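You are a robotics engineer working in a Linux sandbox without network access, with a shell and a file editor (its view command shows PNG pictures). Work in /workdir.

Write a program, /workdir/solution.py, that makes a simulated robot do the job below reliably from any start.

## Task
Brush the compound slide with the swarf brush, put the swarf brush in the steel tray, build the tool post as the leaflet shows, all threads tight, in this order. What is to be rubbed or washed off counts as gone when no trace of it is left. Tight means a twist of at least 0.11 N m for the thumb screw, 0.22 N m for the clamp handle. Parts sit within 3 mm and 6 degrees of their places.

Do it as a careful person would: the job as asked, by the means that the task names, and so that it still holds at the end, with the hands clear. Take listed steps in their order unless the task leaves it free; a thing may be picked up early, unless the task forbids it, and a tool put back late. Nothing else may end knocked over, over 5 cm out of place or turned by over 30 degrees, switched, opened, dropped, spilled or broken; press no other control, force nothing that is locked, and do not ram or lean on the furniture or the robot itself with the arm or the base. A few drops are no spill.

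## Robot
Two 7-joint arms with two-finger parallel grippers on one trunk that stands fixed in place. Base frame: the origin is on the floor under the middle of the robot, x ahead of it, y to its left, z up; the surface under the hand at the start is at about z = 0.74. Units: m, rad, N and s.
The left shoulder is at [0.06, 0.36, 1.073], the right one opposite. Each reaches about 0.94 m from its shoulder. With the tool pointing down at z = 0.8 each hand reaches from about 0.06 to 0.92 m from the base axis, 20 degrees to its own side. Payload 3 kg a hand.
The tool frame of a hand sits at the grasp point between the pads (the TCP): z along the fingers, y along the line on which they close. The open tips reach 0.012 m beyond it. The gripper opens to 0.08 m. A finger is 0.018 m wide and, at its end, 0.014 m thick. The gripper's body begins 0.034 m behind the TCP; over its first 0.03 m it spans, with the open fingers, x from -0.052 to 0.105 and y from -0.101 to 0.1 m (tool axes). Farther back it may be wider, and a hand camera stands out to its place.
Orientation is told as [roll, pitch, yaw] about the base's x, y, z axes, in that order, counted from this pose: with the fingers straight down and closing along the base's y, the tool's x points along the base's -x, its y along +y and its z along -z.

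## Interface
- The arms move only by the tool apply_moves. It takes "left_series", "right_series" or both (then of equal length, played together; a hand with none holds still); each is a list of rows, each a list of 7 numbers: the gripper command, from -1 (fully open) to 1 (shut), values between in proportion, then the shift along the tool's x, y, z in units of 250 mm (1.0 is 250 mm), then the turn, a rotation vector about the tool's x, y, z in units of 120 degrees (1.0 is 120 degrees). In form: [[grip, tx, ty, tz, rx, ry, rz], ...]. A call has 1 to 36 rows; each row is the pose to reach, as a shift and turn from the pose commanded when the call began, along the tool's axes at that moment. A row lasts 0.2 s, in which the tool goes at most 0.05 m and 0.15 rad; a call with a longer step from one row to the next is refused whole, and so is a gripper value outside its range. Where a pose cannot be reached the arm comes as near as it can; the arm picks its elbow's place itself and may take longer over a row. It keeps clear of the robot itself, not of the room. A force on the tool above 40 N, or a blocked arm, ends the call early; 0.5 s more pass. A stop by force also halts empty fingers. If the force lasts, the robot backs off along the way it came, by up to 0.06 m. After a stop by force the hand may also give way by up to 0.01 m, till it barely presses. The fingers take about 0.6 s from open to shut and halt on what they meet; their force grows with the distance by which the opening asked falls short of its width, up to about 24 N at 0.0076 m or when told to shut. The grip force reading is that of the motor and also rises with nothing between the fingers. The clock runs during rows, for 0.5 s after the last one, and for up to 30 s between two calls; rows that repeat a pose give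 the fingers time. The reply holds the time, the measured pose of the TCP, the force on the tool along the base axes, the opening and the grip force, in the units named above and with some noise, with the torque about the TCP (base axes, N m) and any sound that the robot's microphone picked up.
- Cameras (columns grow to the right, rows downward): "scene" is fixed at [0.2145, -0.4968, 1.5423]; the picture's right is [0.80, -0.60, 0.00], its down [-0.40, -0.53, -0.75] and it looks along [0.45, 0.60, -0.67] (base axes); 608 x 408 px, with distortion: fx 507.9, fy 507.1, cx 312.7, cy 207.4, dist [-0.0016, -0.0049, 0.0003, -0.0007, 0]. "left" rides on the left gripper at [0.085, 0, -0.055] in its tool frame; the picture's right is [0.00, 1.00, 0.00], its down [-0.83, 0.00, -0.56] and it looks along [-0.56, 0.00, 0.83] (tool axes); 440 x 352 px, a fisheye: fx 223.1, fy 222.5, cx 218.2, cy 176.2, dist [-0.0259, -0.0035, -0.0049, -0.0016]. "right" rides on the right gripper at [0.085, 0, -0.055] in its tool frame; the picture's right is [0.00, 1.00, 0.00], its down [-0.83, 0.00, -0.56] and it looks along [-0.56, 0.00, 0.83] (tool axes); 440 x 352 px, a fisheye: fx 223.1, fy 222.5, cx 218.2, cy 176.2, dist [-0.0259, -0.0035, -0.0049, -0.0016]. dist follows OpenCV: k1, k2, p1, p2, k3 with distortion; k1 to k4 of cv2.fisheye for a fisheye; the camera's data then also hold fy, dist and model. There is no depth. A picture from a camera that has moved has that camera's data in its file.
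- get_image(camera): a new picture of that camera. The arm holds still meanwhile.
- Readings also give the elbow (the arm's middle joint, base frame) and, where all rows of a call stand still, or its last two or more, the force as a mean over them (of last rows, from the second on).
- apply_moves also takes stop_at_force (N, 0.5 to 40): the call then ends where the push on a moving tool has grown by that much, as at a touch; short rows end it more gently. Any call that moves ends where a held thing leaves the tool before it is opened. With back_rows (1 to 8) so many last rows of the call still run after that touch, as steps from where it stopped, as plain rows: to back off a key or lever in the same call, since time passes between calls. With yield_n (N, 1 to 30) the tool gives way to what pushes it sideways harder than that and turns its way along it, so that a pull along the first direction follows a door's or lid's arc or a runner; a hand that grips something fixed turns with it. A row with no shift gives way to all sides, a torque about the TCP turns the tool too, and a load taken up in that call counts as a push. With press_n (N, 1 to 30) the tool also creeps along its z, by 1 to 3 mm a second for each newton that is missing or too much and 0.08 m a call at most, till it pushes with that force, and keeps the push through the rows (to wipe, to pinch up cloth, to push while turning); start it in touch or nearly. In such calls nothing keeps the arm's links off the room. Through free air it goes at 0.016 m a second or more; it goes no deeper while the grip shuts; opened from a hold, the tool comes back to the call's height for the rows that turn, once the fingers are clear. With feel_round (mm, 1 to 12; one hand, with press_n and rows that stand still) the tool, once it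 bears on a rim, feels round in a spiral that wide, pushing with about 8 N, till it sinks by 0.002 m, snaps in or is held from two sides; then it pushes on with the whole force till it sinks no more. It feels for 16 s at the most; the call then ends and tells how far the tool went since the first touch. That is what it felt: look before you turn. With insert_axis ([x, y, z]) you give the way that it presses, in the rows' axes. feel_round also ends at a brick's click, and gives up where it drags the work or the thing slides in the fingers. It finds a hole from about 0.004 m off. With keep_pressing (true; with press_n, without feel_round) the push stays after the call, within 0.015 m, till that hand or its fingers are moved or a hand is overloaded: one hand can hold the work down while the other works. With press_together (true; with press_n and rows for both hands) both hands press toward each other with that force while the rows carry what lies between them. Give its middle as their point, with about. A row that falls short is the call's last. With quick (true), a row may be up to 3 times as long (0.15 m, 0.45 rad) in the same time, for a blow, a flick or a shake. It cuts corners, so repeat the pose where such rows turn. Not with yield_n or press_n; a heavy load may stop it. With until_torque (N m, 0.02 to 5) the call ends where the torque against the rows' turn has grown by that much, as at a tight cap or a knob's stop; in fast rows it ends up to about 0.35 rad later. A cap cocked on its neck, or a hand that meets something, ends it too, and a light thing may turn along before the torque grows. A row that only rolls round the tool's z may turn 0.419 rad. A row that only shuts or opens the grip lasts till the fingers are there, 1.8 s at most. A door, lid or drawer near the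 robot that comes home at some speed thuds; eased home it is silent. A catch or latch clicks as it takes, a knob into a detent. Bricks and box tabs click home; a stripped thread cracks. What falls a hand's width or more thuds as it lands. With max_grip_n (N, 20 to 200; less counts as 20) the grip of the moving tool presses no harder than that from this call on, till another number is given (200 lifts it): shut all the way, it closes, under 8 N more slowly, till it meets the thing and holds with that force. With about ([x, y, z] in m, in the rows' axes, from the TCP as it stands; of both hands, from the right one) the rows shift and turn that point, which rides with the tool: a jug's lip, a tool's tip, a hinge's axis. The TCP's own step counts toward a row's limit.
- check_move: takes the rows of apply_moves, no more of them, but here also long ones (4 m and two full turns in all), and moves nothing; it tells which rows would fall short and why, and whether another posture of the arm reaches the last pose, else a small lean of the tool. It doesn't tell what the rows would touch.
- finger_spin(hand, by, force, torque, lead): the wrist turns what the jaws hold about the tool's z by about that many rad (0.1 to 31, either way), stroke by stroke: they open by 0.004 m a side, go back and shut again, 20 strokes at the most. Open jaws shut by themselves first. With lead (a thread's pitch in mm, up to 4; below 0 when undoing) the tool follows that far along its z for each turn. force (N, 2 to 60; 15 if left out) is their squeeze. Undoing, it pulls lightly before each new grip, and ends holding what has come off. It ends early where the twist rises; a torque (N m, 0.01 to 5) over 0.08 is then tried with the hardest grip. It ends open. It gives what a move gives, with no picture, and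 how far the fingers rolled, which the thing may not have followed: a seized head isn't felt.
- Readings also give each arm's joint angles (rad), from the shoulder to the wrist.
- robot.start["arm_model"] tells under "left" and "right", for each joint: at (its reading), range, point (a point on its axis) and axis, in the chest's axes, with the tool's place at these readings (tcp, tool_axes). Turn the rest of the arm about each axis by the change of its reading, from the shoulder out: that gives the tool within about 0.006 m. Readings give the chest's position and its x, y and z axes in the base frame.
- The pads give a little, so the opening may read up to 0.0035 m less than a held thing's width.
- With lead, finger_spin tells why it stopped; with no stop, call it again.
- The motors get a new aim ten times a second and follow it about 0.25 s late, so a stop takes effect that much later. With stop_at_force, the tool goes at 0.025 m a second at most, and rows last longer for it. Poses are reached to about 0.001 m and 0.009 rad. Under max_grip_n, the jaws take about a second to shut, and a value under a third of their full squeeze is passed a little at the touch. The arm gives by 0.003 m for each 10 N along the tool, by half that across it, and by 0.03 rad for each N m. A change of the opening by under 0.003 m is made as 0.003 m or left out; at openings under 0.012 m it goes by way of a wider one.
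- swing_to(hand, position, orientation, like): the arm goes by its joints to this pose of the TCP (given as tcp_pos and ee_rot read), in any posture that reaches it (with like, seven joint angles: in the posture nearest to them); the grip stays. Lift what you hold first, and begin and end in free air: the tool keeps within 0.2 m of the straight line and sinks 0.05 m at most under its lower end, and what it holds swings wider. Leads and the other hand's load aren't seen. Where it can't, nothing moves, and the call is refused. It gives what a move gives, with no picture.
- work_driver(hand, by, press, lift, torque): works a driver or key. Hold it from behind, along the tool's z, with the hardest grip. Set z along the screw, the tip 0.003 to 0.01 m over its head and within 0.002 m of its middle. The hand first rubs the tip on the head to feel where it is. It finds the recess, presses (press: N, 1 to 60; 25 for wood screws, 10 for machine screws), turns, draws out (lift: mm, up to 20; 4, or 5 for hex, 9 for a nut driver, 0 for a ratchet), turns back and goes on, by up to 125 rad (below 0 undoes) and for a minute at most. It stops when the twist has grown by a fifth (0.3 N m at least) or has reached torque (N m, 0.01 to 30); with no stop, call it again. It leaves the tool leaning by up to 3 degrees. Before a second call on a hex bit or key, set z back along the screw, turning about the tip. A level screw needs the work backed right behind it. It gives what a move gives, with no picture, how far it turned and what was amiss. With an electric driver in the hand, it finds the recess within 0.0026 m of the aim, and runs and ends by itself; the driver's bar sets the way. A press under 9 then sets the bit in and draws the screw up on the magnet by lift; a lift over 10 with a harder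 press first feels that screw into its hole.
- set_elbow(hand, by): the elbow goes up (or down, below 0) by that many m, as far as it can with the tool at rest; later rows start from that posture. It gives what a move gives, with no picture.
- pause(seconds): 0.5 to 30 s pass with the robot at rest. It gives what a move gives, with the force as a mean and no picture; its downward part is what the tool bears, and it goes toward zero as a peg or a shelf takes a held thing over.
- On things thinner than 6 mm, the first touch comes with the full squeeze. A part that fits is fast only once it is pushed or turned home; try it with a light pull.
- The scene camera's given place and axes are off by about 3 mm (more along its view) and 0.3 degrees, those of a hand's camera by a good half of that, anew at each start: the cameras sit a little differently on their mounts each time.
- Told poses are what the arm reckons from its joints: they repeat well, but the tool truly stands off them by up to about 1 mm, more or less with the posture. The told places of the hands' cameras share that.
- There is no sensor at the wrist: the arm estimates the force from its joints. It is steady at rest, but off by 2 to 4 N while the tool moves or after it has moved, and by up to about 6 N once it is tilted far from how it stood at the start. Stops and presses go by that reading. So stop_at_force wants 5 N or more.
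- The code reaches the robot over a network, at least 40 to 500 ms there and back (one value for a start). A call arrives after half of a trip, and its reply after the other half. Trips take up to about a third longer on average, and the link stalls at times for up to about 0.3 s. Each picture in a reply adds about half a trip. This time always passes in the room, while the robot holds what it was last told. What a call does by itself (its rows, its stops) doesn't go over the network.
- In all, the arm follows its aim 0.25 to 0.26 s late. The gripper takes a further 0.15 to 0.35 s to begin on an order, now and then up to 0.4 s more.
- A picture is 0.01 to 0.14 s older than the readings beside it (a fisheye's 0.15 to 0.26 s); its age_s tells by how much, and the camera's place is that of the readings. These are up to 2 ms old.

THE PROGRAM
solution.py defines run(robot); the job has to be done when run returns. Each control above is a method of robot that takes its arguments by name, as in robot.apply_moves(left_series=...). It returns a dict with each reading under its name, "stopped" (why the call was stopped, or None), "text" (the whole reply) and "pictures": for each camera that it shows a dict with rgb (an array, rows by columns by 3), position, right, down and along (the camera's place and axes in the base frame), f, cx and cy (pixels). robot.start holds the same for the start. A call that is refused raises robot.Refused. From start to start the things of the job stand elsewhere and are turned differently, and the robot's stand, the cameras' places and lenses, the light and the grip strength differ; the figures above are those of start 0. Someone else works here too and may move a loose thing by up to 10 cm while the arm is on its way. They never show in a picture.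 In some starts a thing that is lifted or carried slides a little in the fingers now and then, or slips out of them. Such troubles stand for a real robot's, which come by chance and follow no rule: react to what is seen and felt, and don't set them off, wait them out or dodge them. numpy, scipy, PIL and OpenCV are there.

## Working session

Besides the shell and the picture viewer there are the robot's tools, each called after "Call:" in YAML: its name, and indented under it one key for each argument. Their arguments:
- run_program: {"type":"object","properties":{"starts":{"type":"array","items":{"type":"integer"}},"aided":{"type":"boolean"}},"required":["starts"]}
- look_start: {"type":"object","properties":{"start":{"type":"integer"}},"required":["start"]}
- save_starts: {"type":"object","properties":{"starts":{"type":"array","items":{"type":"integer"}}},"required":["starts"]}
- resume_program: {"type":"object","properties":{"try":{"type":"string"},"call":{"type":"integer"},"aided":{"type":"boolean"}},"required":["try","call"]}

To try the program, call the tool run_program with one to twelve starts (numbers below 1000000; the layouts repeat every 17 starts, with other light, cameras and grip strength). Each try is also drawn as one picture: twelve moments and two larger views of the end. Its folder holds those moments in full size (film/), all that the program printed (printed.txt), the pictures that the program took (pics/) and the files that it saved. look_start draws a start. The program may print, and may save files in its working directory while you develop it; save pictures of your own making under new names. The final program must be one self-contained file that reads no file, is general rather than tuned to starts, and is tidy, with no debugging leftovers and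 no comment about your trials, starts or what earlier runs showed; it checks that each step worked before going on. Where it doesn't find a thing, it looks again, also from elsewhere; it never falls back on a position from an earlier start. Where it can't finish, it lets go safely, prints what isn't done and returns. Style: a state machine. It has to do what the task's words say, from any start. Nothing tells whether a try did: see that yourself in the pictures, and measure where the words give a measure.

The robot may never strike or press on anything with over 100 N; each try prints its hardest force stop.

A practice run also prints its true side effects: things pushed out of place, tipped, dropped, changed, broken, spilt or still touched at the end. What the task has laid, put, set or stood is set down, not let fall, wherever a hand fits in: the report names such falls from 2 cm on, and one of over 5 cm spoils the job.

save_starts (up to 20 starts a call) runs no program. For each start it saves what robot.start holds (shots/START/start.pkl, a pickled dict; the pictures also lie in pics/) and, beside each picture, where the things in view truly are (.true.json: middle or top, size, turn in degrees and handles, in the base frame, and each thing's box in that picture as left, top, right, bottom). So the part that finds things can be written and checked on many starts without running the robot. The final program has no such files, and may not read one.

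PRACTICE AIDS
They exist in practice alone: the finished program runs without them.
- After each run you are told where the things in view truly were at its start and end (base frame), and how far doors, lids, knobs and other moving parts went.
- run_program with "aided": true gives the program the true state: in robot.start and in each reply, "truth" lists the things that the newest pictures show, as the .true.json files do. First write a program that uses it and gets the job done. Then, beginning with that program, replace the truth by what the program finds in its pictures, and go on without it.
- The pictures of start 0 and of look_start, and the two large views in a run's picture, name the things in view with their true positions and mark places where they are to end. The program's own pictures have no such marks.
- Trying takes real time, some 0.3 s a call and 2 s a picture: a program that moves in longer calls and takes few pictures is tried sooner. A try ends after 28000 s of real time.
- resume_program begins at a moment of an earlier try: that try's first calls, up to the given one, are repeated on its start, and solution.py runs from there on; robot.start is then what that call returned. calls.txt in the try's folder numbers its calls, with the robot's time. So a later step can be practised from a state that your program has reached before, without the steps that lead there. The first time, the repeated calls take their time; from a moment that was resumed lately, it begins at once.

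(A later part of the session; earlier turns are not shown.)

```bash
cd /workdir; cat src/g*.py
```

```text
# ---------------------------------------------------------------- the arms

TOUCH = 6.5


def pose_of(position, axes):
    pose = shift(*np.array(position) * 1000)
    pose[:3, :3] = Rotation.from_matrix(np.transpose(axes)).as_matrix()
    return pose


class Chain:
    """An arm's joints, to tell beforehand what it reaches and where its wrist will be."""

    def __init__(self, model, chest):
        self.at, (self.low, self.high) = np.array(model['at']), np.array(model['range']).T
        self.points = apply(chest, np.array(model['point']) * 1000)
        self.axes = unit(np.array(model['axis'])) @ chest[:3, :3].T
        self.tool = chest @ pose_of(model['tcp'], model['tool_axes'])

    def forward(self, joints):
        """For each row of joint angles: the tool's pose, and the points and axes of the joints."""
        turned, moved, points, axes = np.tile(np.eye(3), (len(joints), 1, 1)), 0, [], []
        for point, axis, angle in zip(self.points, self.axes, (joints - self.at).T[:, :, None, None]):
            points.append(turned @ point + moved)
            axes.append(turned @ axis)
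            cross = np.cross(np.eye(3), axis)
            turned = turned @ (np.eye(3) + np.sin(angle) * cross + (1 - np.cos(angle)) * (cross @ cross))
            moved = points[-1] - turned @ point
        poses = np.tile(np.eye(4), (len(joints), 1, 1))
        poses[:, :3, :3], poses[:, :3, 3] = turned, moved
        return poses @ self.tool, np.stack(points, 1), np.stack(axes, 1)

    def solve(self, poses):
        """Joint angles with the elbow up for each pose, and their strain: 0 at ease, infinite out of reach."""
        def bearing(vectors):
            return np.arctan2(vectors[..., 1], vectors[..., 0])

        joints = np.tile(self.at * (1, 0, 0, 0, 0, 0, 1) + (0, 0.8, 0, 1.3, 0, 1.0, 0), (len(poses), 1))
        swing = bearing(poses[:, :3, 3] - self.points[0]) - bearing(self.tool[:3, 3] - self.points[0])
        roll = bearing(poses[:, :2, 0] + poses[:, 1::-1, 1] * (-1, 1)) - bearing(self.tool[:3, 0])
        joints[:, 0] += swing * self.axes[0, 2]
        joints[:, 6] += (roll - swing) * self.axes[6, 2]
        for elbow_play in [0] * 6 + [0.4] * 8:
            reached, points, axes = self.forward(joints)
            turning = np.cross(reached[:, :3, :3], poses[:, :3, :3], axis=1).sum(2) / 2
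            error, play = np.c_[(poses - reached)[:, :3, 3] / 300, turning], np.array([1, 1, elbow_play, 1, 1, 1, 1])
            slopes = np.dstack([np.cross(axes, reached[:, None, :3, 3] - points) / 300, axes]) * play[:, None]
            stiffness = slopes @ np.swapaxes(slopes, 1, 2) + 3e-4 * np.eye(7)
            step = np.linalg.solve(stiffness, slopes @ error[..., None])[..., 0] * play
            joints += step / np.maximum(np.abs(step).max(1, keepdims=True) / 0.5, 1)
            joints[:, 3] = np.maximum(joints[:, 3], 0.58)
        middle = (self.low[6] + self.high[6]) / 2
        joints[:, 6] = (joints[:, 6] - middle + np.pi) % (2 * np.pi) + middle - np.pi
        room = np.minimum(joints - self.low, self.high - joints).min(1)
        strain = np.maximum(0.6 - room, 0) * 1.5 + np.maximum(0.95 - joints[:, 3], 0) * 5
        return joints, np.where((norm(error) < 0.002) & (room > 0.15), strain, np.inf)

    def wrist_points(self, joints):
        """Points round the underside of the wrist and the forearm."""
        _, points, axes = self.forward(joints)
        elbow, wrist, flange = points[:, 3], points[:, 4], points[:, 6]
        behind = flange + axes[:, 6] * dot(wrist - flange, axes[:, 6])[:, None]
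        middles = np.stack([behind, wrist, 0.75 * wrist + 0.25 * elbow, (wrist + elbow) / 2], 1)
        shell = np.vstack([-UP] + [circle(1, 0.55) * np.sin(slope) - UP * np.cos(slope) for slope in (0.6, 1.1)])
        return (middles[:, :, None] + 62 * shell).reshape(len(joints), -1, 3)


def between(start, end, stride):
    """Poses after start up to end, at most a stride and a slight turn apart."""
    step = step_between(start, end)
    count = int(max(norm(step[:3]) / stride, norm(step[3:]) / 0.12)) + 1
    return [nudged(start, step * (i + 1) / count) for i in range(count)]


class Arm:
    """One arm with its readings, its camera and the thing that it holds."""

    def __init__(self, robot, side):
        self.robot, self.side, start = robot, side, robot.start
        self.chain = Chain(start['arm_model'][side], pose_of(start['chest position'], start['chest axes']))
        self.lens = Lens(start['pictures'][side])
        self.offset, self.pads = np.eye(4), np.zeros(3)
        self.load = self.grasped = self.hold = self.width = self.square = self.aim = None
        self.read(start)
        self.asked = min(self.opening, WIDE_OPEN)
        self.mount = inv(self.told) @ self.view(start['pictures'][side]).told

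    def read(self, reply):
        position, angles, self.joints, self.force, self.torque, opening = (
            np.array(reply[f'{self.side}_{name}'])
            for name in ('tcp_pos', 'ee_rot', 'joint angles', 'force', 'wrist_torque', 'opening'))
        self.told = pose_of(position, (Rotation.from_euler('xyz', angles).as_matrix() * (-1, 1, -1)).T)
        self.opening, self.stopped, self.text = float(opening) * 1000, reply['stopped'], reply['text']
        if self.aim is None or self.stopped or 'is now the measured' in self.text or 'out of reach' in self.text:
            self.aim = self.told
        if self.load:
            self.load.pose = self.pose @ self.hold

    @property
    def pose(self):
        """Where the fingers truly are."""
        return self.told @ self.offset

    def view(self, picture=None):
        picture = picture or self.robot.get_image(camera=self.side)['pictures'][self.side]
        return View(picture, self.lens, Thing(hand_kind(self.opening), self.pose))

    def play(self, poses, openings=(), **options):
        """Go through the poses and any openings, one to a row; tell whether nothing stopped the arm.

        Rows count from the commanded pose, which is reckoned along and drawn toward the readings in free moves.
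        """
        poses, openings = list(poses), iter(openings)
        while poses:
            rows, start = [], self.aim
            while poses and len(rows) < 36:
                step = step_between(np.eye(4), inv(start) @ poses[0] @ inv(self.offset))
                if rows and norm(step[3:]) > 2.9:
                    break
                self.asked = next(openings, self.asked)
                rows.append([1 - 2 * self.asked / WIDE_OPEN, *step[:3] / 250, *step[3:] / np.radians(120)])
                self.aim = poses.pop(0) @ inv(self.offset)
            try:
                self.read(self.robot.apply_moves(**{f'{self.side}_series': np.array(rows).tolist()}, **options))
            except self.robot.Refused as refusal:
                self.aim = start
                raise Setback(f'a move was refused: {refusal}') from refusal
            if self.stopped or poses and 'out of reach' in self.text:
                return False
        if not options:
            lag = step_between(self.aim, self.told)
            trace('   lag', lag) if norm(lag[:3]) > 2.5 else None
            self.aim = nudged(self.aim, lag * np.repeat([1 - 1.2 / max(norm(lag[:3]), 1.7), 0.3], 3))
        return True

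    def short_of(self, pose):
        return norm((self.pose - pose)[:3, 3])

    def follow(self, poses, slack=4, openings=()):
        """Go through the poses, and make sure of ending within the slack of the last."""
        free = self.play(poses, openings)
        if free and slack < self.short_of(poses[-1]) < 20:
            free = self.play(self.path(poses[-1:]))
        if not free or self.short_of(poses[-1]) > slack:
            raise Setback(f'the {self.side} arm was held up: {self.stopped or "it fell short"}')

    def path(self, corners, stride=35):
        """The poses that go straight from corner to corner and come to rest."""
        poses = [self.pose]
        for corner in corners:
            poses += between(poses[-1], corner, stride) + [corner]
        return poses[1:] + poses[-1:]

    def move(self, *corners, stride=35, slack=4):
        self.follow(self.path(corners, stride), slack)

    def feel(self, goal, stride, force=TOUCH):
        """Go slowly toward the goal, but stop at a touch; tell whether there was none."""
        return self.play(self.path([goal], stride), stop_at_force=force)

    def rest(self, rows=3, **options):
        self.play([self.aim @ self.offset] * rows, **options)

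    def set_opening(self, opening):
        self.asked = float(np.clip(opening, 0, WIDE_OPEN))
        self.rest(2)

    def holds(self, width):
        """Whether the shut fingers stand as they do on a thing of this width, which dents the pads a little."""
        return width - 3.5 < self.opening < width + 0.3

    def points(self):
        """Points all round the hand and its load, in the tool frame."""
        points = [BODY_POINTS, finger_points(min(self.opening, self.asked), max(self.opening, self.asked))]
        if self.load:
            points.append(apply(self.hold, self.load.kind.skin[0][thinned(len(self.load.kind.skin[0]), 200)]))
        return np.vstack(points)

    def clear_heights(self, poses, terrain):
        """The height for each pose from which on hand and load pass well over everything."""
        points = apply(poses, self.points())
        return poses[..., 2, 3] + (terrain.height(points, 12) - points[..., 2]).max(-1) + 14

    def raised(self, pose, terrain, least=0):
        """The pose raised by the least given, and further if it takes that to be clear of everything."""
        return shift(z=max(self.clear_heights(pose, terrain) - pose[2, 3], least)) @ pose

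    def vantage(self, points, terrain):
        """A pose, tilted as the hand is now, from which its camera sees the points well past fingers and load."""
        middle, eye = points.mean(0), self.mount[:3, 3]
        aim = point_in(self.pose @ self.mount, 150 * UP)
        places = spread_over(range(-120, 121, 20), range(-120, 121, 20), 0, range(-90, 91, 45))
        poses = shift(*middle) @ places @ shift(*-aim) @ self.pose
        poses[:, 2, 3] = np.maximum(poses[:, 2, 3], self.clear_heights(poses, terrain))
        rays = apply(inv(poses), points) - eye
        pixels = self.lens.project(rays @ self.mount[:3, :3])
        shown = sample(self.lens.usable.astype(np.float32), pixels + 0.1 * (pixels - self.lens.centre)) > 0.99
        for shape in hand_kind(self.opening).shapes + Thing(self.load.kind, self.hold).shapes():
            near, far = replace(shape, half=shape.half + 4).span(eye, unit(rays))
            shown &= (near > far) | (far < 0)
        back = point_in(poses, eye)[:, None] - points
        for way in (10, 20, 30, 45, 60):
            passing = points + way * unit(back)
            shown &= terrain.height(passing) < passing[..., 2]
        merit = shown.mean(1) ** 6 * (150 / norm(rays) * np.sqrt(np.clip(unit(back)[..., 2], 0, 0.8))).mean(1)
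        return poses[np.argmax(merit - 0.1 * self.chain.solve(poses)[1])]

    def mind_elbow(self, terrain):
        """Bring the elbow back up, high above the bench, if it has wandered far aside."""
        pose = shift(z=70) @ self.raised(self.pose, terrain)
        told = pose @ inv(self.offset)
        (joints,), (strain,) = self.chain.solve(told[None])
        if abs(joints[2] - self.joints[2]) < 0.6 or np.isinf(strain):
            return
        self.move(pose, slack=40)
        angles = Rotation.from_matrix(told[:3, :3] * (-1, 1, -1)).as_euler('xyz')
        trace('elbow', self.joints, joints)
        with suppress(self.robot.Refused):
            self.read(self.robot.swing_to(hand=self.side, position=(told[:3, 3] / 1000).tolist(),
                                          orientation=angles.tolist(), like=joints.tolist()))
            self.aim = self.told
            trace('swung', self.joints, self.short_of(pose))

    def travel(self, goal, terrain, slack=4):
        """Up, over and down to the goal, turning the way round that the joints allow."""
        self.mind_elbow(terrain)
        (joints,), _ = self.chain.solve(goal[None])
        shares = np.linspace(0, 1, 61)[:, None]
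        path = self.chain.forward(self.joints + shares * (joints - self.joints))[0]
        path[:, :3, 3] = self.pose[:3, 3] + shares * (goal - self.pose)[:3, 3]
        path[0], path[-1] = self.pose, goal
        path[:, 2, 3] = np.maximum(path[:, 2, 3], self.clear_heights(path, terrain).max())
        steps = np.array([step_between(*pair) for pair in zip(path, path[1:])])
        rows = np.r_[0, np.maximum(norm(steps[:, :3]) / 40, norm(steps[:, 3:]) / 0.13).cumsum()]
        marks = np.interp(np.linspace(0, rows[-1], int(rows[-1]) + 2)[1:], rows, np.arange(61)).clip(0, 59.999)
        over = [nudged(path[int(mark)], steps[int(mark)] * (mark % 1)) for mark in marks]
        up, down = between(self.pose, path[0], 25), between(path[-1], goal, 30)
        self.follow(up + up[-1:] + over + over[-1:] + down + [goal] * 2, slack)
```

```bash
cd /workdir; cat src/h*.py
```

```text
# ---------------------------------------------------------------- choosing grasps and ways

@dataclass
class Pinch:
    """Two opposite faces to hold a thing by, along the y of this pose; half is their size along x and z."""
    pose: np.ndarray
    width: float
    half: tuple
    cost: float = 0.0


TOOL_PINCHES = [Pinch(shift(x), 12, (7, 6)) for x in (-44, 0, 43)]
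PINCHES = {
    BRUSH: [Pinch(shift(-28), 17.8, (12, 4.5)), Pinch(shift(-56), 17.8, (6, 4.5), 2), Pinch(shift(-84), 20, (6, 4.5), 3),
            Pinch(shift(30), 38, (10, 6.5), 4)],
    PIN: [Pinch(shift(), 8, (0, 10)), Pinch(turn('x', 90), 21, (3, 3), 3)],
    SLEEVE: [Pinch(shift(), 20, (0, 20)), Pinch(turn('x', 90), 42, (9, 9), 3)],
    TURRET: [Pinch(shift(z=14), 58, (28, 7))],
    RED_TOOL: TOOL_PINCHES,
    BLUE_TOOL: TOOL_PINCHES,
    SCREW: [Pinch(shift(), 18, (0, 5.5)), Pinch(shift(z=-19), 7.5, (0, 12), 3),
            Pinch(shift(-6.3) @ turn('y', -90) @ turn('z', 90), 12, (3.5, 2.4), 3),
            Pinch(shift(z=-35.5) @ turn('y', -80.2) @ shift(20.5) @ turn('z', 90), 44, (2.5, 3), 6)],
    WASHER: [Pinch(shift(), 26, (1, 2))],
    COLLAR: [Pinch(shift(), 24, (0, 7)), Pinch(turn('x', 90), 14, (9, 9), 3)],
    HANDLE: [Pinch(turn('z', angle), 28, (0, 17), abs(angle) / 150) for angle in (0, 35, -35, 65, -65, 78, -78, 90)]
    + [Pinch(turn('x', 90), 36, (10, 10), 3)],
}
SLANTS = (5, 12, 20, 30, 37, 45, 52, 60, 75, 90, 105, 120, 135, 150, 165)
DEPTHS = (0, 3, 5.5, 7.5, 9, 10.5, 12, 13.5, 15, 16.5)
SPINS = np.array([turn('z', -angle) for angle in range(0, 360, 15)])


@dataclass
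class Grasps:
    """Poses of the hand in a thing's frame, the widths that it meets there, and how poor each hold is."""
    poses: np.ndarray
    widths: np.ndarray
    costs: np.ndarray


def pinch_grasps(kind, pinch, awkward):
    along = pinch.pose[2, 2] > 0.5
    slants = [0] + [side * slant for slant in SLANTS for side in (-1, 1) if slant <= 90 or kind is SCREW and along]
    rolls = (0,) if kind.repeat <= 180 and along else (0, 180)
    aims = np.array([turn('y', 180 - slant) @ turn('z', roll) for slant in slants for roll in rolls])
    anchors = np.array([shift(z=z) for z in ticks(pinch.half[1], 9)])
    asides, depths = ((-6, -3, 0, 3, 6), DEPTHS) if awkward else ((0,), DEPTHS[:7])
    offsets = np.array([shift(aside, 0, -depth) for aside in asides for depth in depths])
    poses = (anchors[:, None, None] @ aims[:, None] @ offsets).reshape(-1, 4, 4)
    patch = np.array([(x, 0, z) for x in ticks(pinch.half[0], 1.5) for z in ticks(pinch.half[1], 0.5)])
    on_pad = apply(inv(poses), patch)[..., ::2] - PAD_MIDDLE
    touching = (np.abs(on_pad) < PAD_HALF - 0.8).all(2)[..., None]
    middle = (on_pad * touching).sum(1) / (touching.sum(1) + 1e-9)
    extent = np.sqrt(12 * ((on_pad - middle[:, None]) ** 2 * touching).sum((1, 2)) / (touching.sum((1, 2)) + 1e-9))
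    costs = pinch.cost + 3 * np.maximum(1 - extent / 10, 0) + 0.5 * (norm(middle) / 8) ** 2
    least = 1.9 if kind is WASHER else 2.9
    poses, costs = pinch.pose @ poses[extent > least], costs[extent > least]
    points = apply(inv(poses), kind.skin[0][thinned(len(kind.skin[0]), 300)])
    points = np.concatenate([points, points + 14 * UP], 1)
    clear = np.min([shape.distance(points).min(1) for shape in hand_kind(pinch.width + 5).shapes], 0) > 1
    return poses[clear], np.full(clear.sum(), float(pinch.width)), costs[clear]


@cache
def grasps_of(kind, awkward=False):
    """The usual holds on a kind of thing, or a choice that also has those with just an edge of the pads."""
    columns = [np.concatenate(parts) for parts in zip(*(pinch_grasps(kind, pinch, awkward) for pinch in PINCHES[kind]))]
    kept = np.sort(np.random.default_rng(0).permutation(len(columns[0]))[:5000])
    return Grasps(*(column[kept] for column in columns))


def symmetries(kind):
    """The turns that leave a thing as it is."""
    spins = SPINS[::int(kind.repeat // 15) or 1]
    return np.concatenate([spins, spins @ turn('x', 180)]) if kind in REVERSIBLE else spins


def alike(kind, poses):
    """For each pair of poses: whether a thing lies the same way in both."""
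    axes = poses[:, :3, 2] if kind.repeat == 0 else poses[:, :3, :3].reshape(-1, 9)
    return norm(axes[:, None] - axes) < 0.01


@dataclass(eq=False)
class Place:
    """Poses in another thing's frame, all as good as each other, where a thing is or may go.

    The hand has to fit in at the shifts in reaches as well. The thing comes down shifted aside, and may catch at
    the heights in catches; where it is keyed, it takes a turn to get past the last of them. Where it is threaded,
    the hand should be able to turn on through the following poses. A bare place takes a thing however it is
    held. Then is where the thing goes next, with the same hold if that can be.
    """
    anchor: Thing
    poses: np.ndarray
    catches: tuple = ()
    reaches: tuple = ()
    aside: tuple = (0, 0, 0)
    keyed: bool = False
    threaded: bool = False
    bare: bool = False
    then: 'Place' = None


def room_for(points, terrain, margins, gaps):
    """For each set of points: the widest margin within which all tops stay the matching gap below them."""
    room, left = np.zeros(len(points)), np.arange(len(points))
    for margin, gap in zip(margins, gaps):
        left = left[(points[left, :, 2] - terrain.height(points[left], margin)).min(1) > gap]
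        room[left] = margin
    return room


def appraise(hands, widths, terrain, arms):
    """For poses of the hand: their cost for each arm, the fingers' room, and the angle of each arm's last joint."""
    tilt, sideways = angle_between(hands[:, :3, 2], -UP), np.degrees(np.arcsin(np.abs(hands[:, 2, 1]).clip(0, 1)))
    cost = np.where((tilt < 68) & (sideways < 32), (tilt / 45) ** 2 + (sideways / 18) ** 2, np.inf)
    room = np.zeros(len(hands))
    for width in np.unique(widths):
        some = np.flatnonzero(np.isfinite(cost) & (widths == width))
        points = apply(hands[some], finger_points(width, width + 5))
        room[some] = room_for(points, terrain, (1, 2, 4, 7), [-0.5] * 4)
        cost[some] += np.interp(room[some], (1, 2, 4, 7), (2.5, 1, 0.3, 0), left=np.inf)
        cost[some] += np.interp((points[..., 2] - terrain.height(points, 1)).min(1), (0, 1, 3), (1.5, 0.5, 0))
    for some in np.array_split(np.flatnonzero(np.isfinite(cost)), len(hands) // 3000 + 1):
        clear = room_for(apply(hands[some], BODY_POINTS), terrain, (2, 7), (2, 6))
        cost[some] += np.interp(clear, (2, 7), (1.5, 0), left=np.inf)
    some = np.flatnonzero(np.isfinite(cost))
    costs, rolls = np.full((len(arms), len(hands)), np.inf), np.zeros((len(arms), len(hands)))
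    for i, arm in enumerate(arms if len(some) else []):
        joints, strain = arm.chain.solve(hands[some])
        clear = room_for(arm.chain.wrist_points(joints), terrain, [12], [5]) > 0
        costs[i, some], rolls[i, some] = np.where(clear, cost[some] + strain, np.inf), joints[:, 6]
    return costs, room, rolls


class Table:
    """The cost of having the hand at a place, by arm, grasp and pose of the place.

    With a skew the hand is turned off by that angle about the vertical, and closing it turns the thing after it.
    """

    def __init__(self, place, grasps, terrain, arms, skew=0):
        self.hands = place.anchor.pose @ place.poses @ grasps.poses[:, None]
        self.hands[..., :3, :3] = turn('z', skew)[:3, :3] @ self.hands[..., :3, :3]
        shape = self.hands.shape[:2]
        widths, self.costs = np.repeat(grasps.widths + abs(skew) / 2, shape[1]), 0
        for reach in dict.fromkeys((*place.reaches, place.aside, (0, 0, 0))):
            hands = shift(*place.anchor.pose[:3, :3] @ reach) @ self.hands
            costs, room, rolls = appraise(hands.reshape(-1, 4, 4), widths, terrain, arms)
            self.costs = np.maximum(self.costs, costs.reshape(-1, *shape) + abs(skew) / 8)
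        self.openings = np.minimum(widths + 4 + room * 1.3, WIDE_OPEN).reshape(shape)
        self.rolls, self.runs = rolls.reshape(-1, *shape), np.zeros(self.costs.shape, int)
        if place.threaded:
            self.weigh_runs()

    def weigh_runs(self):
        """Count how many poses on the hand can turn from each, and favour the long runs."""
        going, worst = np.isfinite(self.costs), self.costs
        for ahead in range(1, 13):
            later, jump = np.roll(self.costs, -ahead, 2), np.roll(self.rolls, -ahead, 2) - np.roll(self.rolls, 1 - ahead, 2)
            going = going & (later < self.costs + 1.6) & (np.abs(jump) < 1)
            self.runs, worst = self.runs + going, np.where(going, np.maximum(worst, later), worst)
        self.costs = np.where(self.runs > 1, worst + 12 / (self.runs + 1), np.inf)


def cheapest(costs):
    index = np.unravel_index(np.argmin(costs), costs.shape)
    return costs[index], index


@dataclass
class Pick:
    """The arm, the pose and the opening to come with; the thing's pose in the hand and its width afterwards."""
    arm: Arm
    hand: np.ndarray
    opening: float
    hold: np.ndarray
    width: float


@dataclass
class Drop:
    """The place and its pose to put a thing at, and the opening to let go with.

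    The hand may be stopped short of it by the lift, and can turn the thing on from there by the run.
    """
    route: 'Route'
    place: Place
    local: np.ndarray
    opening: float
    lift: float
    run: float

    @property
    def pose(self):
        return self.place.anchor.pose @ self.local


class Route:
    """The ways for a thing to its goal, directly or by setting it down at stops and taking it anew."""
    HOP, GOOD_ENOUGH, DEAD_END = 3.0, 4.0, 50.0
    LIFTS = (0, 2, 5, 10, 16)

    def __init__(self, kind, goal, stops, terrain, arms, doubt):
        self.kind, self.goal, self.stops, self.terrain, self.arms = kind, goal, stops, terrain, arms
        self.doubt = doubt
        self.consider(grasps_of(kind))

    def consider(self, grasps):
        self.grasps, self.flaws = grasps, grasps.costs + self.doubt(len(self.arms), len(grasps.costs))
        self.arrival = self.table(self.goal).costs.min(2)
        if self.goal.then:
            self.arrival += np.minimum(self.table(self.goal.then).costs.min(2), self.HOP)
        vars(self).pop('onward', None)

    def table(self, place):
        return Table(place, self.grasps, self.terrain, self.arms)

    @cached_property
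    def onward(self):
        """The least cost to the goal by arm and grasp, and for each stop that of going on from each of its poses."""
        tables = {stop: self.table(stop).costs for stop in self.stops}
        ahead, onward = self.arrival, {}
        for _ in range(3):
            for stop, costs in tables.items():
                leaving = (costs + (self.flaws + ahead)[..., None]).min((0, 1)) + self.HOP + 1.5 * stop.bare
                onward[stop] = np.where(alike(self.kind, stop.poses), leaving, np.inf).min(1)
            ahead = np.min([ahead] + [(costs + onward[stop]).min(2) for stop, costs in tables.items()], 0)
        return ahead, onward

    def pick(self, thing):
        """The best way to take the thing."""
        offers = []
        for skew in (0, 15, -15, 30, -30) if thing.kind.repeat == 0 else (0,):
            table = Table(Place(thing, symmetries(thing.kind)), self.grasps, self.terrain, self.arms, skew)
            costs = table.costs + self.flaws[..., None]
            for i, arm in enumerate(self.arms):
                costs[i] += 0.1 * np.abs(table.rolls[i] - arm.joints[6])
            cost, index = cheapest(costs + self.arrival[..., None])
            if not cost < costs.min() + self.GOOD_ENOUGH:
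                cost, index = cheapest(costs + np.minimum(self.onward[0], self.DEAD_END)[..., None])
            offers.append((cost, index, table))
            if np.isfinite(cost) and costs[index] < self.GOOD_ENOUGH:
                break
        cost, (arm, grasp, variant), table = min(offers, key=lambda offer: offer[0])
        cramped = cost > self.DEAD_END or table.costs[arm, grasp, variant] > self.GOOD_ENOUGH
        if cramped and self.grasps is grasps_of(self.kind):
            self.consider(grasps_of(self.kind, awkward=True))
            return self.pick(thing)
        if np.isinf(cost):
            raise Setback(f'no way is found to take the {thing.kind.name}')
        trace('pick', thing.kind.name, self.arms[arm].side, 'cost', cost, 'at pick', table.costs[arm, grasp, variant], 'flaw', self.flaws[arm, grasp], 'arrival', self.arrival[arm, grasp], 'tilt', angle_between(table.hands[grasp, variant][:3, 2], -UP), 'grasp', self.grasps.poses[grasp][:3, 3], self.grasps.poses[grasp][:3, 2], self.grasps.widths[grasp], table.openings[grasp, variant])
        return Pick(self.arms[arm], table.hands[grasp, variant], table.openings[grasp, variant],
                    inv(self.grasps.poses[grasp]), self.grasps.widths[grasp])

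    def drop(self, arm):
        """Where this arm, with the hold that it has, does best to put the thing."""
        grasp = Grasps(inv(arm.hold)[None], np.array([arm.width]), np.zeros(1))

        def offer(place, onward, lift):
            raised = replace(place, poses=shift(z=lift) @ place.poses)
            table = Table(raised, grasp, self.terrain, [arm])
            cost, index = cheapest(table.costs + onward + lift + 0.1 * np.abs(table.rolls - arm.joints[6]))
            return cost, Drop(self, place, place.poses[index[2]], table.openings[index[1:]], lift, 15 * table.runs[index])

        offers = [offer(self.goal, 0, lift) for lift in self.LIFTS[:2 if self.goal.catches else None] if arm.square]
        if min((cost for cost, _ in offers), default=np.inf) > self.GOOD_ENOUGH + 2:
            offers += [offer(stop, np.minimum(onward, self.DEAD_END), lift) for stop, onward in self.onward[1].items()
                       for lift in self.LIFTS if arm.square or stop.bare]
        cost, drop = min(offers, key=lambda offer: offer[0], default=(np.inf, None))
        if np.isinf(cost):
            raise Setback(f'no place is found to put the {arm.load.kind.name}')
        trace('drop', 'goal' if drop.place is self.goal else 'stop', cost, drop.pose[:3, 3], 'tilt', angle_between((drop.pose @ inv(arm.hold))[:3, 2], -UP), 'run', drop.run, 'lift', drop.lift)
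        return drop
```

```bash
cd /workdir; cat src/i*.py src/j*.py
```

```text
# ---------------------------------------------------------------- what is known of the bench

TIERS = ([TRAY, SLIDE, BRUSH, RED_TOOL, BLUE_TOOL], [TURRET], [HANDLE], [SLEEVE, WASHER, COLLAR, PIN] + [SCREW] * 4)
SWARF = np.array([-63.0, 0, 0])
BRUSH_TIP, BRUSH_SLOPE, BRUSH_DIP, DIPS = (98, 0, -6), 30, 13, (0, 0, 3, 6, 9, 9)
STROKES = [(lane, way) for lane, way in zip((0, 0, -9, -9, 9, 9, 0, 0), (25, -25) * 4)]


@dataclass(eq=False)
class Seat:
    """Where a part belongs, in the frame of the thing that carries it, and how it gets there.

    A threaded part stops short of its seat, and takes about so many turns to reach the twist (N m) that it needs.
    """
    kind: Kind
    carrier: Kind
    pose: np.ndarray
    catches: tuple = ()
    aside: float = 0.0
    short: float = 0.0
    turns: float = 0.0
    twist: float = 0.0


SEATS = [
    Seat(PIN, SLIDE, shift(*PIN_HOLE, -2), (12.5,)),
    Seat(SLEEVE, SLIDE, shift(z=20.5), (70.5,)),
    Seat(TURRET, SLIDE, shift(z=21), (70.5, 41, 8.5)),
    Seat(RED_TOOL, TURRET, shift(-22.5, 0, -4) @ turn('z', 90), aside=-18),
    Seat(BLUE_TOOL, TURRET, shift(22.5, 0, -4) @ turn('z', -90), aside=18),
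    *(Seat(SCREW, TURRET, shift(*at, 37.7), (14,), short=5, turns=4, twist=0.11) for at in SCREW_HOLES),
    Seat(WASHER, SLIDE, shift(z=44), (25.5,), short=3),
    Seat(COLLAR, SLIDE, shift(z=53), (24.5,)),
    Seat(HANDLE, SLIDE, shift(z=78), (3.6,), short=7.4, turns=4, twist=0.22),
]


class Bench:
    """The board, the leaflet and the loose things; fitted holds the parts that sit in their seats."""

    def __init__(self, board, leaflet):
        self.board, self.leaflet = board, leaflet
        self.things, self.fitted = [], {}

    def the(self, kind):
        thing = next((thing for thing in self.things if thing.kind is kind), None)
        if thing is None:
            raise Setback(f'the {kind.name} is not found')
        return thing

    def spare(self, kind):
        return [thing for thing in self.things if thing.kind is kind and thing not in self.fitted.values()]

    def scene(self, *without):
        fixed = [self.board, Thing(TABLE, self.board.pose), self.leaflet]
        return fixed + [thing for thing in self.things if thing not in without]

    def terrain(self, *without):
        return Terrain(self.board.place, self.scene(*without))

    def seat_pose(self, seat):
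        return self.the(seat.carrier).pose @ seat.pose

    def in_tray(self, brush):
        points = apply(inv(self.the(TRAY).pose) @ brush.pose, BRUSH.skin[0])
        return np.all(np.abs(points) < (136, 37, 26))

    def group(self, carrier):
        """A thing with all the parts that are fitted to it."""
        parts = [part for seat, part in self.fitted.items() if seat.carrier is carrier.kind]
        return [carrier] + [thing for part in parts for thing in self.group(part)]

    def whole(self, carrier):
        """A thing and the parts that are fitted to it, as one."""
        group = self.group(carrier)
        if len(group) == 1:
            return Thing(carrier.kind, carrier.pose)
        shapes = [shape.moved(inv(carrier.pose)) for thing in group for shape in thing.shapes()]
        return Thing(Kind(carrier.kind.name, shapes, 4), carrier.pose)

    def move(self, carrier, pose):
        change = pose @ inv(carrier.pose)
        for thing in self.group(carrier):
            thing.pose = change @ thing.pose

    def goal(self, seat):
        """The place for a part to be let down to, which for a threaded one is where the thread begins."""
        turns = SPINS if seat.twist else symmetries(seat.kind)
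        poses = shift(z=seat.short) @ seat.pose @ turns
        return Place(self.the(seat.carrier), poses, seat.catches, aside=(seat.aside, 0, 0),
                     keyed=seat.kind is TURRET, threaded=seat.kind is HANDLE)

    def sweep(self, terrain):
        """The place of the brush in the middle of the swarf, in each heading that keeps its strokes off all else."""
        slide, corners = self.the(SLIDE), tuple((x, y, -DIPS[-1]) for x, y in STROKES[2:6])
        poses = shift(*SWARF - BRUSH_DIP * UP) @ SPINS @ turn('y', BRUSH_SLOPE) @ inv(shift(*BRUSH_TIP))
        points = np.concatenate([apply(slide.pose @ shift(*corner) @ poses, BRUSH.skin[0]) for corner in corners], 1)
        clear = room_for(points + DIPS[-1] * UP, terrain, [7], [-BRUSH_DIP - 2]) > 0
        return Place(slide, poses[clear & (np.abs(poses[:, 0, 0]) < 0.3)], reaches=corners, then=self.tray_place())

    def tray_place(self):
        return Place(self.the(TRAY), shift(z=11) @ SPINS[::12])

    def stands(self, thing):
        """The free holes and pegs for a thing."""
        others = [other.place for other in self.things if other is not thing]
        catches = {SCREW: (15,), PIN: (7.5,), WASHER: (), HANDLE: (8,)}.get(thing.kind, (8,))
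        return [Place(self.board, stand @ (SPINS if thing.kind is HANDLE else symmetries(thing.kind)), catches)
                for stand in STANDS.get(thing.kind, [])
                if all(norm(point_in(self.board.pose, stand[:3, 3]) - other) > 24 for other in others)]

    def bare_spots(self, terrain):
        """The barest spot on either half of the board, in the board's frame."""
        spots = np.dstack([*np.mgrid[-140:141:4.0, -360:361:4.0], np.zeros((71, 181))])
        bare = np.abs(terrain.height(apply(self.board.pose, spots), 2) - self.board.place[2]) < 1
        room = 4 * ndimage.distance_transform_edt(np.pad(bare, 1))[1:-1, 1:-1]
        merit = np.minimum(room, 55) - 0.15 * np.maximum(spots[..., 0], 0) - 0.03 * np.abs(spots[..., 1])
        return [spots[half][merit[half].argmax()] for half in (spots[..., 1] > 0, spots[..., 1] < 0)]

    def clearings(self, kind, terrain):
        """Places for a thing to rest on the bare spots."""
        places = []
        for spot, rest in itertools.product(self.bare_spots(terrain), kind.rests or LYING):
            rolls = SPINS[:1] if rest in (0, 180, *LYING) else SPINS[::12]
            poses = np.concatenate(SPINS[:, None] @ tilted(rest) @ rolls)
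            lowest = apply(poses[0], kind.creases[:, 0])[:, 2].min()
            poses = shift(*spot - lowest * UP) @ poses
            poses = poses[room_for(apply(self.board.pose @ poses, kind.skin[0]), terrain, [7], [-1.5]) > 0]
            if len(poses) and rest != 180:
                places.append(Place(self.board, poses, bare=True))
        return places

    def stops(self, thing, terrain):
        return self.stands(thing) + self.clearings(thing.kind, terrain)


# ---------------------------------------------------------------- keeping the bench up to date from pictures

TOOL_PLAY = (3, 3, 1, 0.01, 0.02, 0.05)
SEAT_PLAY = {RED_TOOL: TOOL_PLAY, BLUE_TOOL: TOOL_PLAY, TURRET: (1, 1, 2, 0.02, 0.02, 0.05)}


def find_bench(views):
    """The board and the leaflet, roughly, from pictures taken high above the table."""
    face = block((-140, 140), (-360, 285), (-15, 0), 'board')
    poses = spread_over(range(600, 900, 14), range(-350, 350, 14), 755, range(-16, 17, 4))
    pose, contrast = best_rectangle(views, (1, 1, -2), face, poses)
    board = Thing(BOARD, pose)
    outlined = fit({board: LEVEL, **{view.lens: MOUNT for view in views}}, views, [], (10, 6, 3))
    trace('board', board.place, heading(board.pose), contrast, outlined)
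    if contrast < 8:
        raise Setback('the board is not found')
    poses = board.pose @ spread_over(range(150, 300, 12), range(-300, 300, 12), -15, range(-20, 21, 4))
    leaflet = Thing(LEAFLET, best_rectangle(views, (0, 0, 1), LEAFLET.shapes[0], poses)[0])
    fit({leaflet: LEVEL * 2}, views, [board], (10, 6, 3))
    return Bench(board, leaflet)


def calibrate(bench, views, arms):
    """Find how the cameras sit on their mounts, from what is known to lie level, and the fingers before them."""
    slack = {thing: LEVEL for thing in [bench.board, bench.leaflet] + bench.spare(SLIDE)}
    fit({**slack, **{arm.lens: MOUNT * 1.5 for arm in arms}}, views, bench.scene(), (5, 3, 2) if bench.things else (8, 5, 3, 2))
    for arm in arms:
        offsets = []
        for view in (view for view in views if view.lens is arm.lens):
            told = view.hand.pose @ inv(arm.offset)
            pads, hand = Thing(PADS, told), view.hand
            view.hand = Thing(Kind('hand', HOUSING), told)
            fit({pads: pivoting(pads, told, (1, 1.5, 0.7, 0.001, 0.001, 0.001))}, [view], [])
            view.hand = hand
            offsets.append(point_in(inv(told), pads.place))
        arm.pads = np.median(offsets, 0)
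        trace('calibration', arm.side, step_between(np.eye(4), arm.lens.pose) * np.repeat([1, 57.3], 3), 'pads', arm.pads, np.std(offsets, 0))


def confirm(bench, thing, views):
    """Fit a thing anew near where it was; tell whether the views still show it there."""
    whole, others = bench.whole(thing), bench.group(thing)
    scene = bench.scene(*others)
    for view in views:
        view.expect(scene)
    if support(whole.kind, whole.pose[None], views)[1][0] < 0.01 * norm(whole.kind.skin[1]).sum():
        return True
    if thing in bench.fitted.values():
        offers = [Thing(whole.kind, whole.pose @ turn('z', angle)) for angle in (0, -4, 4)]
        merits = [fit({offer: LEVEL * (0.12, 0.12, 1, 1, 1, 0.15)}, views, scene) for offer in offers]
        outlined, whole = max(merits), offers[np.argmax(merits)]
    elif thing.kind in (SLIDE, TRAY):
        outlined = fit({whole: LEVEL * (0.3, 0.3, 1, 1, 1, 0.1)}, views, scene)
    else:
        outlined = refine(whole, views, scene, bench.terrain(*others), (8, 5, 3, 2))[0]
    share = coloured(whole, views)[1]
    trace('confirm', thing.kind.name, outlined, share, step_between(thing.pose, whole.pose) * np.repeat([1, 57.3], 3))
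    seen('confirm', views, [whole], scene)
    if outlined + 0.3 * max(share, -0.6) < (0.55 if len(views) > 1 else 0.45) or outlined < 0.35:
        return False
    bench.move(thing, whole.pose)
    return True


def track(bench, thing, views):
    """Follow a thing. If it is gone it is forgotten, unless it carries parts: then they are searched for as a whole."""
    if confirm(bench, thing, nearest_views(views, thing.place + 8 * UP, 4)):
        return
    if thing.kind is SLIDE or len(bench.group(thing)) > 1:
        for whole in search([bench.whole(thing).kind], views, bench.scene(*bench.group(thing))):
            bench.move(thing, whole.pose)
    else:
        bench.things.remove(thing)


def find_things(bench, views, arms):
    """Keep what the views bear out, and search them for all that is missing."""
    for thing in [thing for thing in bench.things if thing not in bench.fitted.values()]:
        track(bench, thing, views)
    for any_look, tier in [(False, tier) for tier in TIERS] + [(True, sum(TIERS, []))]:
        missing = list((Counter(tier) - Counter(thing.kind for thing in bench.things)).elements())
        if missing:
            bench.things += search(missing, views, bench.scene(), any_look)
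        if SLIDE in missing and not bench.fitted:
            calibrate(bench, views, arms)
    trace('found', len(bench.things), 'missing', [kind.name for kind in Counter(sum(TIERS, [])) - Counter(thing.kind for thing in bench.things)])


def check_hold(bench, arm, view):
    """Find how the load lies between the pads: as it was grasped, unless the view speaks clearly for a slip."""
    load, pads, scene = arm.load, arm.pose @ shift(z=4), bench.scene(arm.load)
    grasped = Thing(load.kind, arm.pose @ arm.grasped)
    view.expect(scene)

    def in_sight(thing):
        return len(find_edges(view, thing, scene + [thing], 2).points)

    def tried(pose, spreads, reaches):
        thing = Thing(load.kind, pose)
        outlined = fit({thing: pivoting(thing, pads, spreads)}, [view], scene, reaches)
        slip = step_between(pads, thing.pose @ inv(grasped.pose) @ pads)
        merit = (outlined - 0.35 + 0.3 * coloured(thing, [view])[1]) * min(in_sight(thing) / (in_sight(grasped) + 1), 1)
        return merit - 0.012 * norm(slip[:3]) - 0.25 * norm(slip[3:]), thing.pose

    slides = [pads @ shift(x, 0, z) @ turn('y', angle) @ inv(pads) @ grasped.pose
              for x in (-10, -5, 0, 5, 10) for z in (-4, 0, 4, 8) for angle in range(-42, 43, 6)]
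    gained, shown = support(load.kind, np.array(slides), [view], 3)
    starts = [grasped.pose, load.pose] + [slides[i] for i in np.argsort(-gained / (shown + shown.mean() + 1e-6))[:3]]
    kept = tried(grasped.pose, (0.3, 0.3, 0.3, 0.005, 0.005, 0.005), (3, 2))
    slid = max((tried(pose, (2, 0.3, 2, 0.01, 0.12, 0.01), (8, 5, 3, 2)) for pose in starts), key=lambda offer: offer[0])
    moved = norm(apply(slid[1] - grasped.pose, load.kind.skin[0])).max()
    if max(kept[0], slid[0]) > 0.15:
        load.pose = (slid if slid[0] > kept[0] + 0.15 and moved > 2.7 else kept)[1]
    trace('hold', load.kind.name, 'kept', kept[0], 'slid', slid[0], step_between(np.eye(4), inv(pads) @ slid[1] @ inv(grasped.pose) @ pads)[[0, 2, 4]] * (1, 1, 57.3), 'SLID' if load.pose is slid[1] else '', 'opening', arm.opening)
    seen('hold', [view], [load], scene)
    arm.hold = inv(arm.pose) @ load.pose


def misfit(bench, part, seated, views):
    """Fit a part that should sit at one of these poses; tell how far off it is, where 1 is just allowed."""
    scene, whole = bench.scene(*bench.group(part)), bench.whole(part)
    for view in views:
        view.expect(scene)
    spreads = SEAT_PLAY.get(part.kind, (0.5, 0.5, 2, 0.02, 0.02, 0.05))

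    def tried(pose, start):
        found = Thing(whole.kind, pose @ start)
        outlined = fit({found: pivoting(found, pose, spreads)}, views, scene, (8, 5, 3, 2))
        return outlined + 0.3 * coloured(found, views)[1], outlined, found, pose

    starts = [turn('z', angle) for angle in ((0, -4, 4) if part.kind in SEAT_PLAY else (0,))]
    if part.kind in TOOLS:
        strays = spread_over(range(-28, 29, 4), range(-8, 9, 2), 0, range(-15, 16, 3))
        starts.append(strays[np.argmax(support(part.kind, seated[0] @ strays, views, 3)[0])])
    offers = itertools.starmap(tried, itertools.product(seated, starts))
    _, outlined, found, pose = max(offers, key=lambda offer: offer[0])
    off = step_between(pose, found.pose)
    trace('seat', part.kind.name, outlined, coloured(found, views)[1], off * np.repeat([1, 57.3], 3))
    seen('seat', views, [found], scene)
    if outlined < 0.35:
        return np.inf
    bench.move(part, nudged(pose, off * (1, 1, 0, 0, 0, 1)))
    return max(norm(off[:3]) / 3, np.degrees(norm(off[3:])) / 6)


def swarf_grain(slide, view):
    """The fine light and dark pattern on the part of the slide where the swarf lies, zero where it is hidden."""
    xs, ys = np.mgrid[-46:46:0.7, -40:40:0.7]
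    points = apply(slide.pose, SWARF + np.dstack([xs, ys, 0 * xs]))
    pixels = view.project(points)
    shown = sample(view.depth, pixels) > norm(points - view.eye) - 5
    inside = ndimage.binary_erosion(shown, iterations=4) & (np.abs(xs) < 36) & (np.abs(ys) < 30.5)
    light = np.log(sample(view.rgb, pixels).mean(2) + 10) * inside
    fine, coarse = (ndimage.gaussian_filter(light, width) / (ndimage.gaussian_filter(1.0 * inside, width) + 1e-6)
                    for width in (0.8, 2.4))
    swarfed(light, (fine - coarse) * inside)
    return (fine - coarse) * inside


def swarf_left(first, now):
    """The share of its first pattern that is left in the worst quarter of the swarf; what is hidden counts as left."""
    both = (first != 0) & (now != 0)
    quarters = [(xs, ys) for xs in (slice(66), slice(66, None)) for ys in (slice(57), slice(57, None))]
    shares = [(first * now)[part].sum() / (first * first * both)[part].sum() if both[part].sum() > 300 else 1.0
              for part in quarters if np.count_nonzero(first[part]) > 600]
    trace('swarf left', np.array(shares), [int(both[part].sum()) for part in quarters])
    return max(shares, default=1.0)
```

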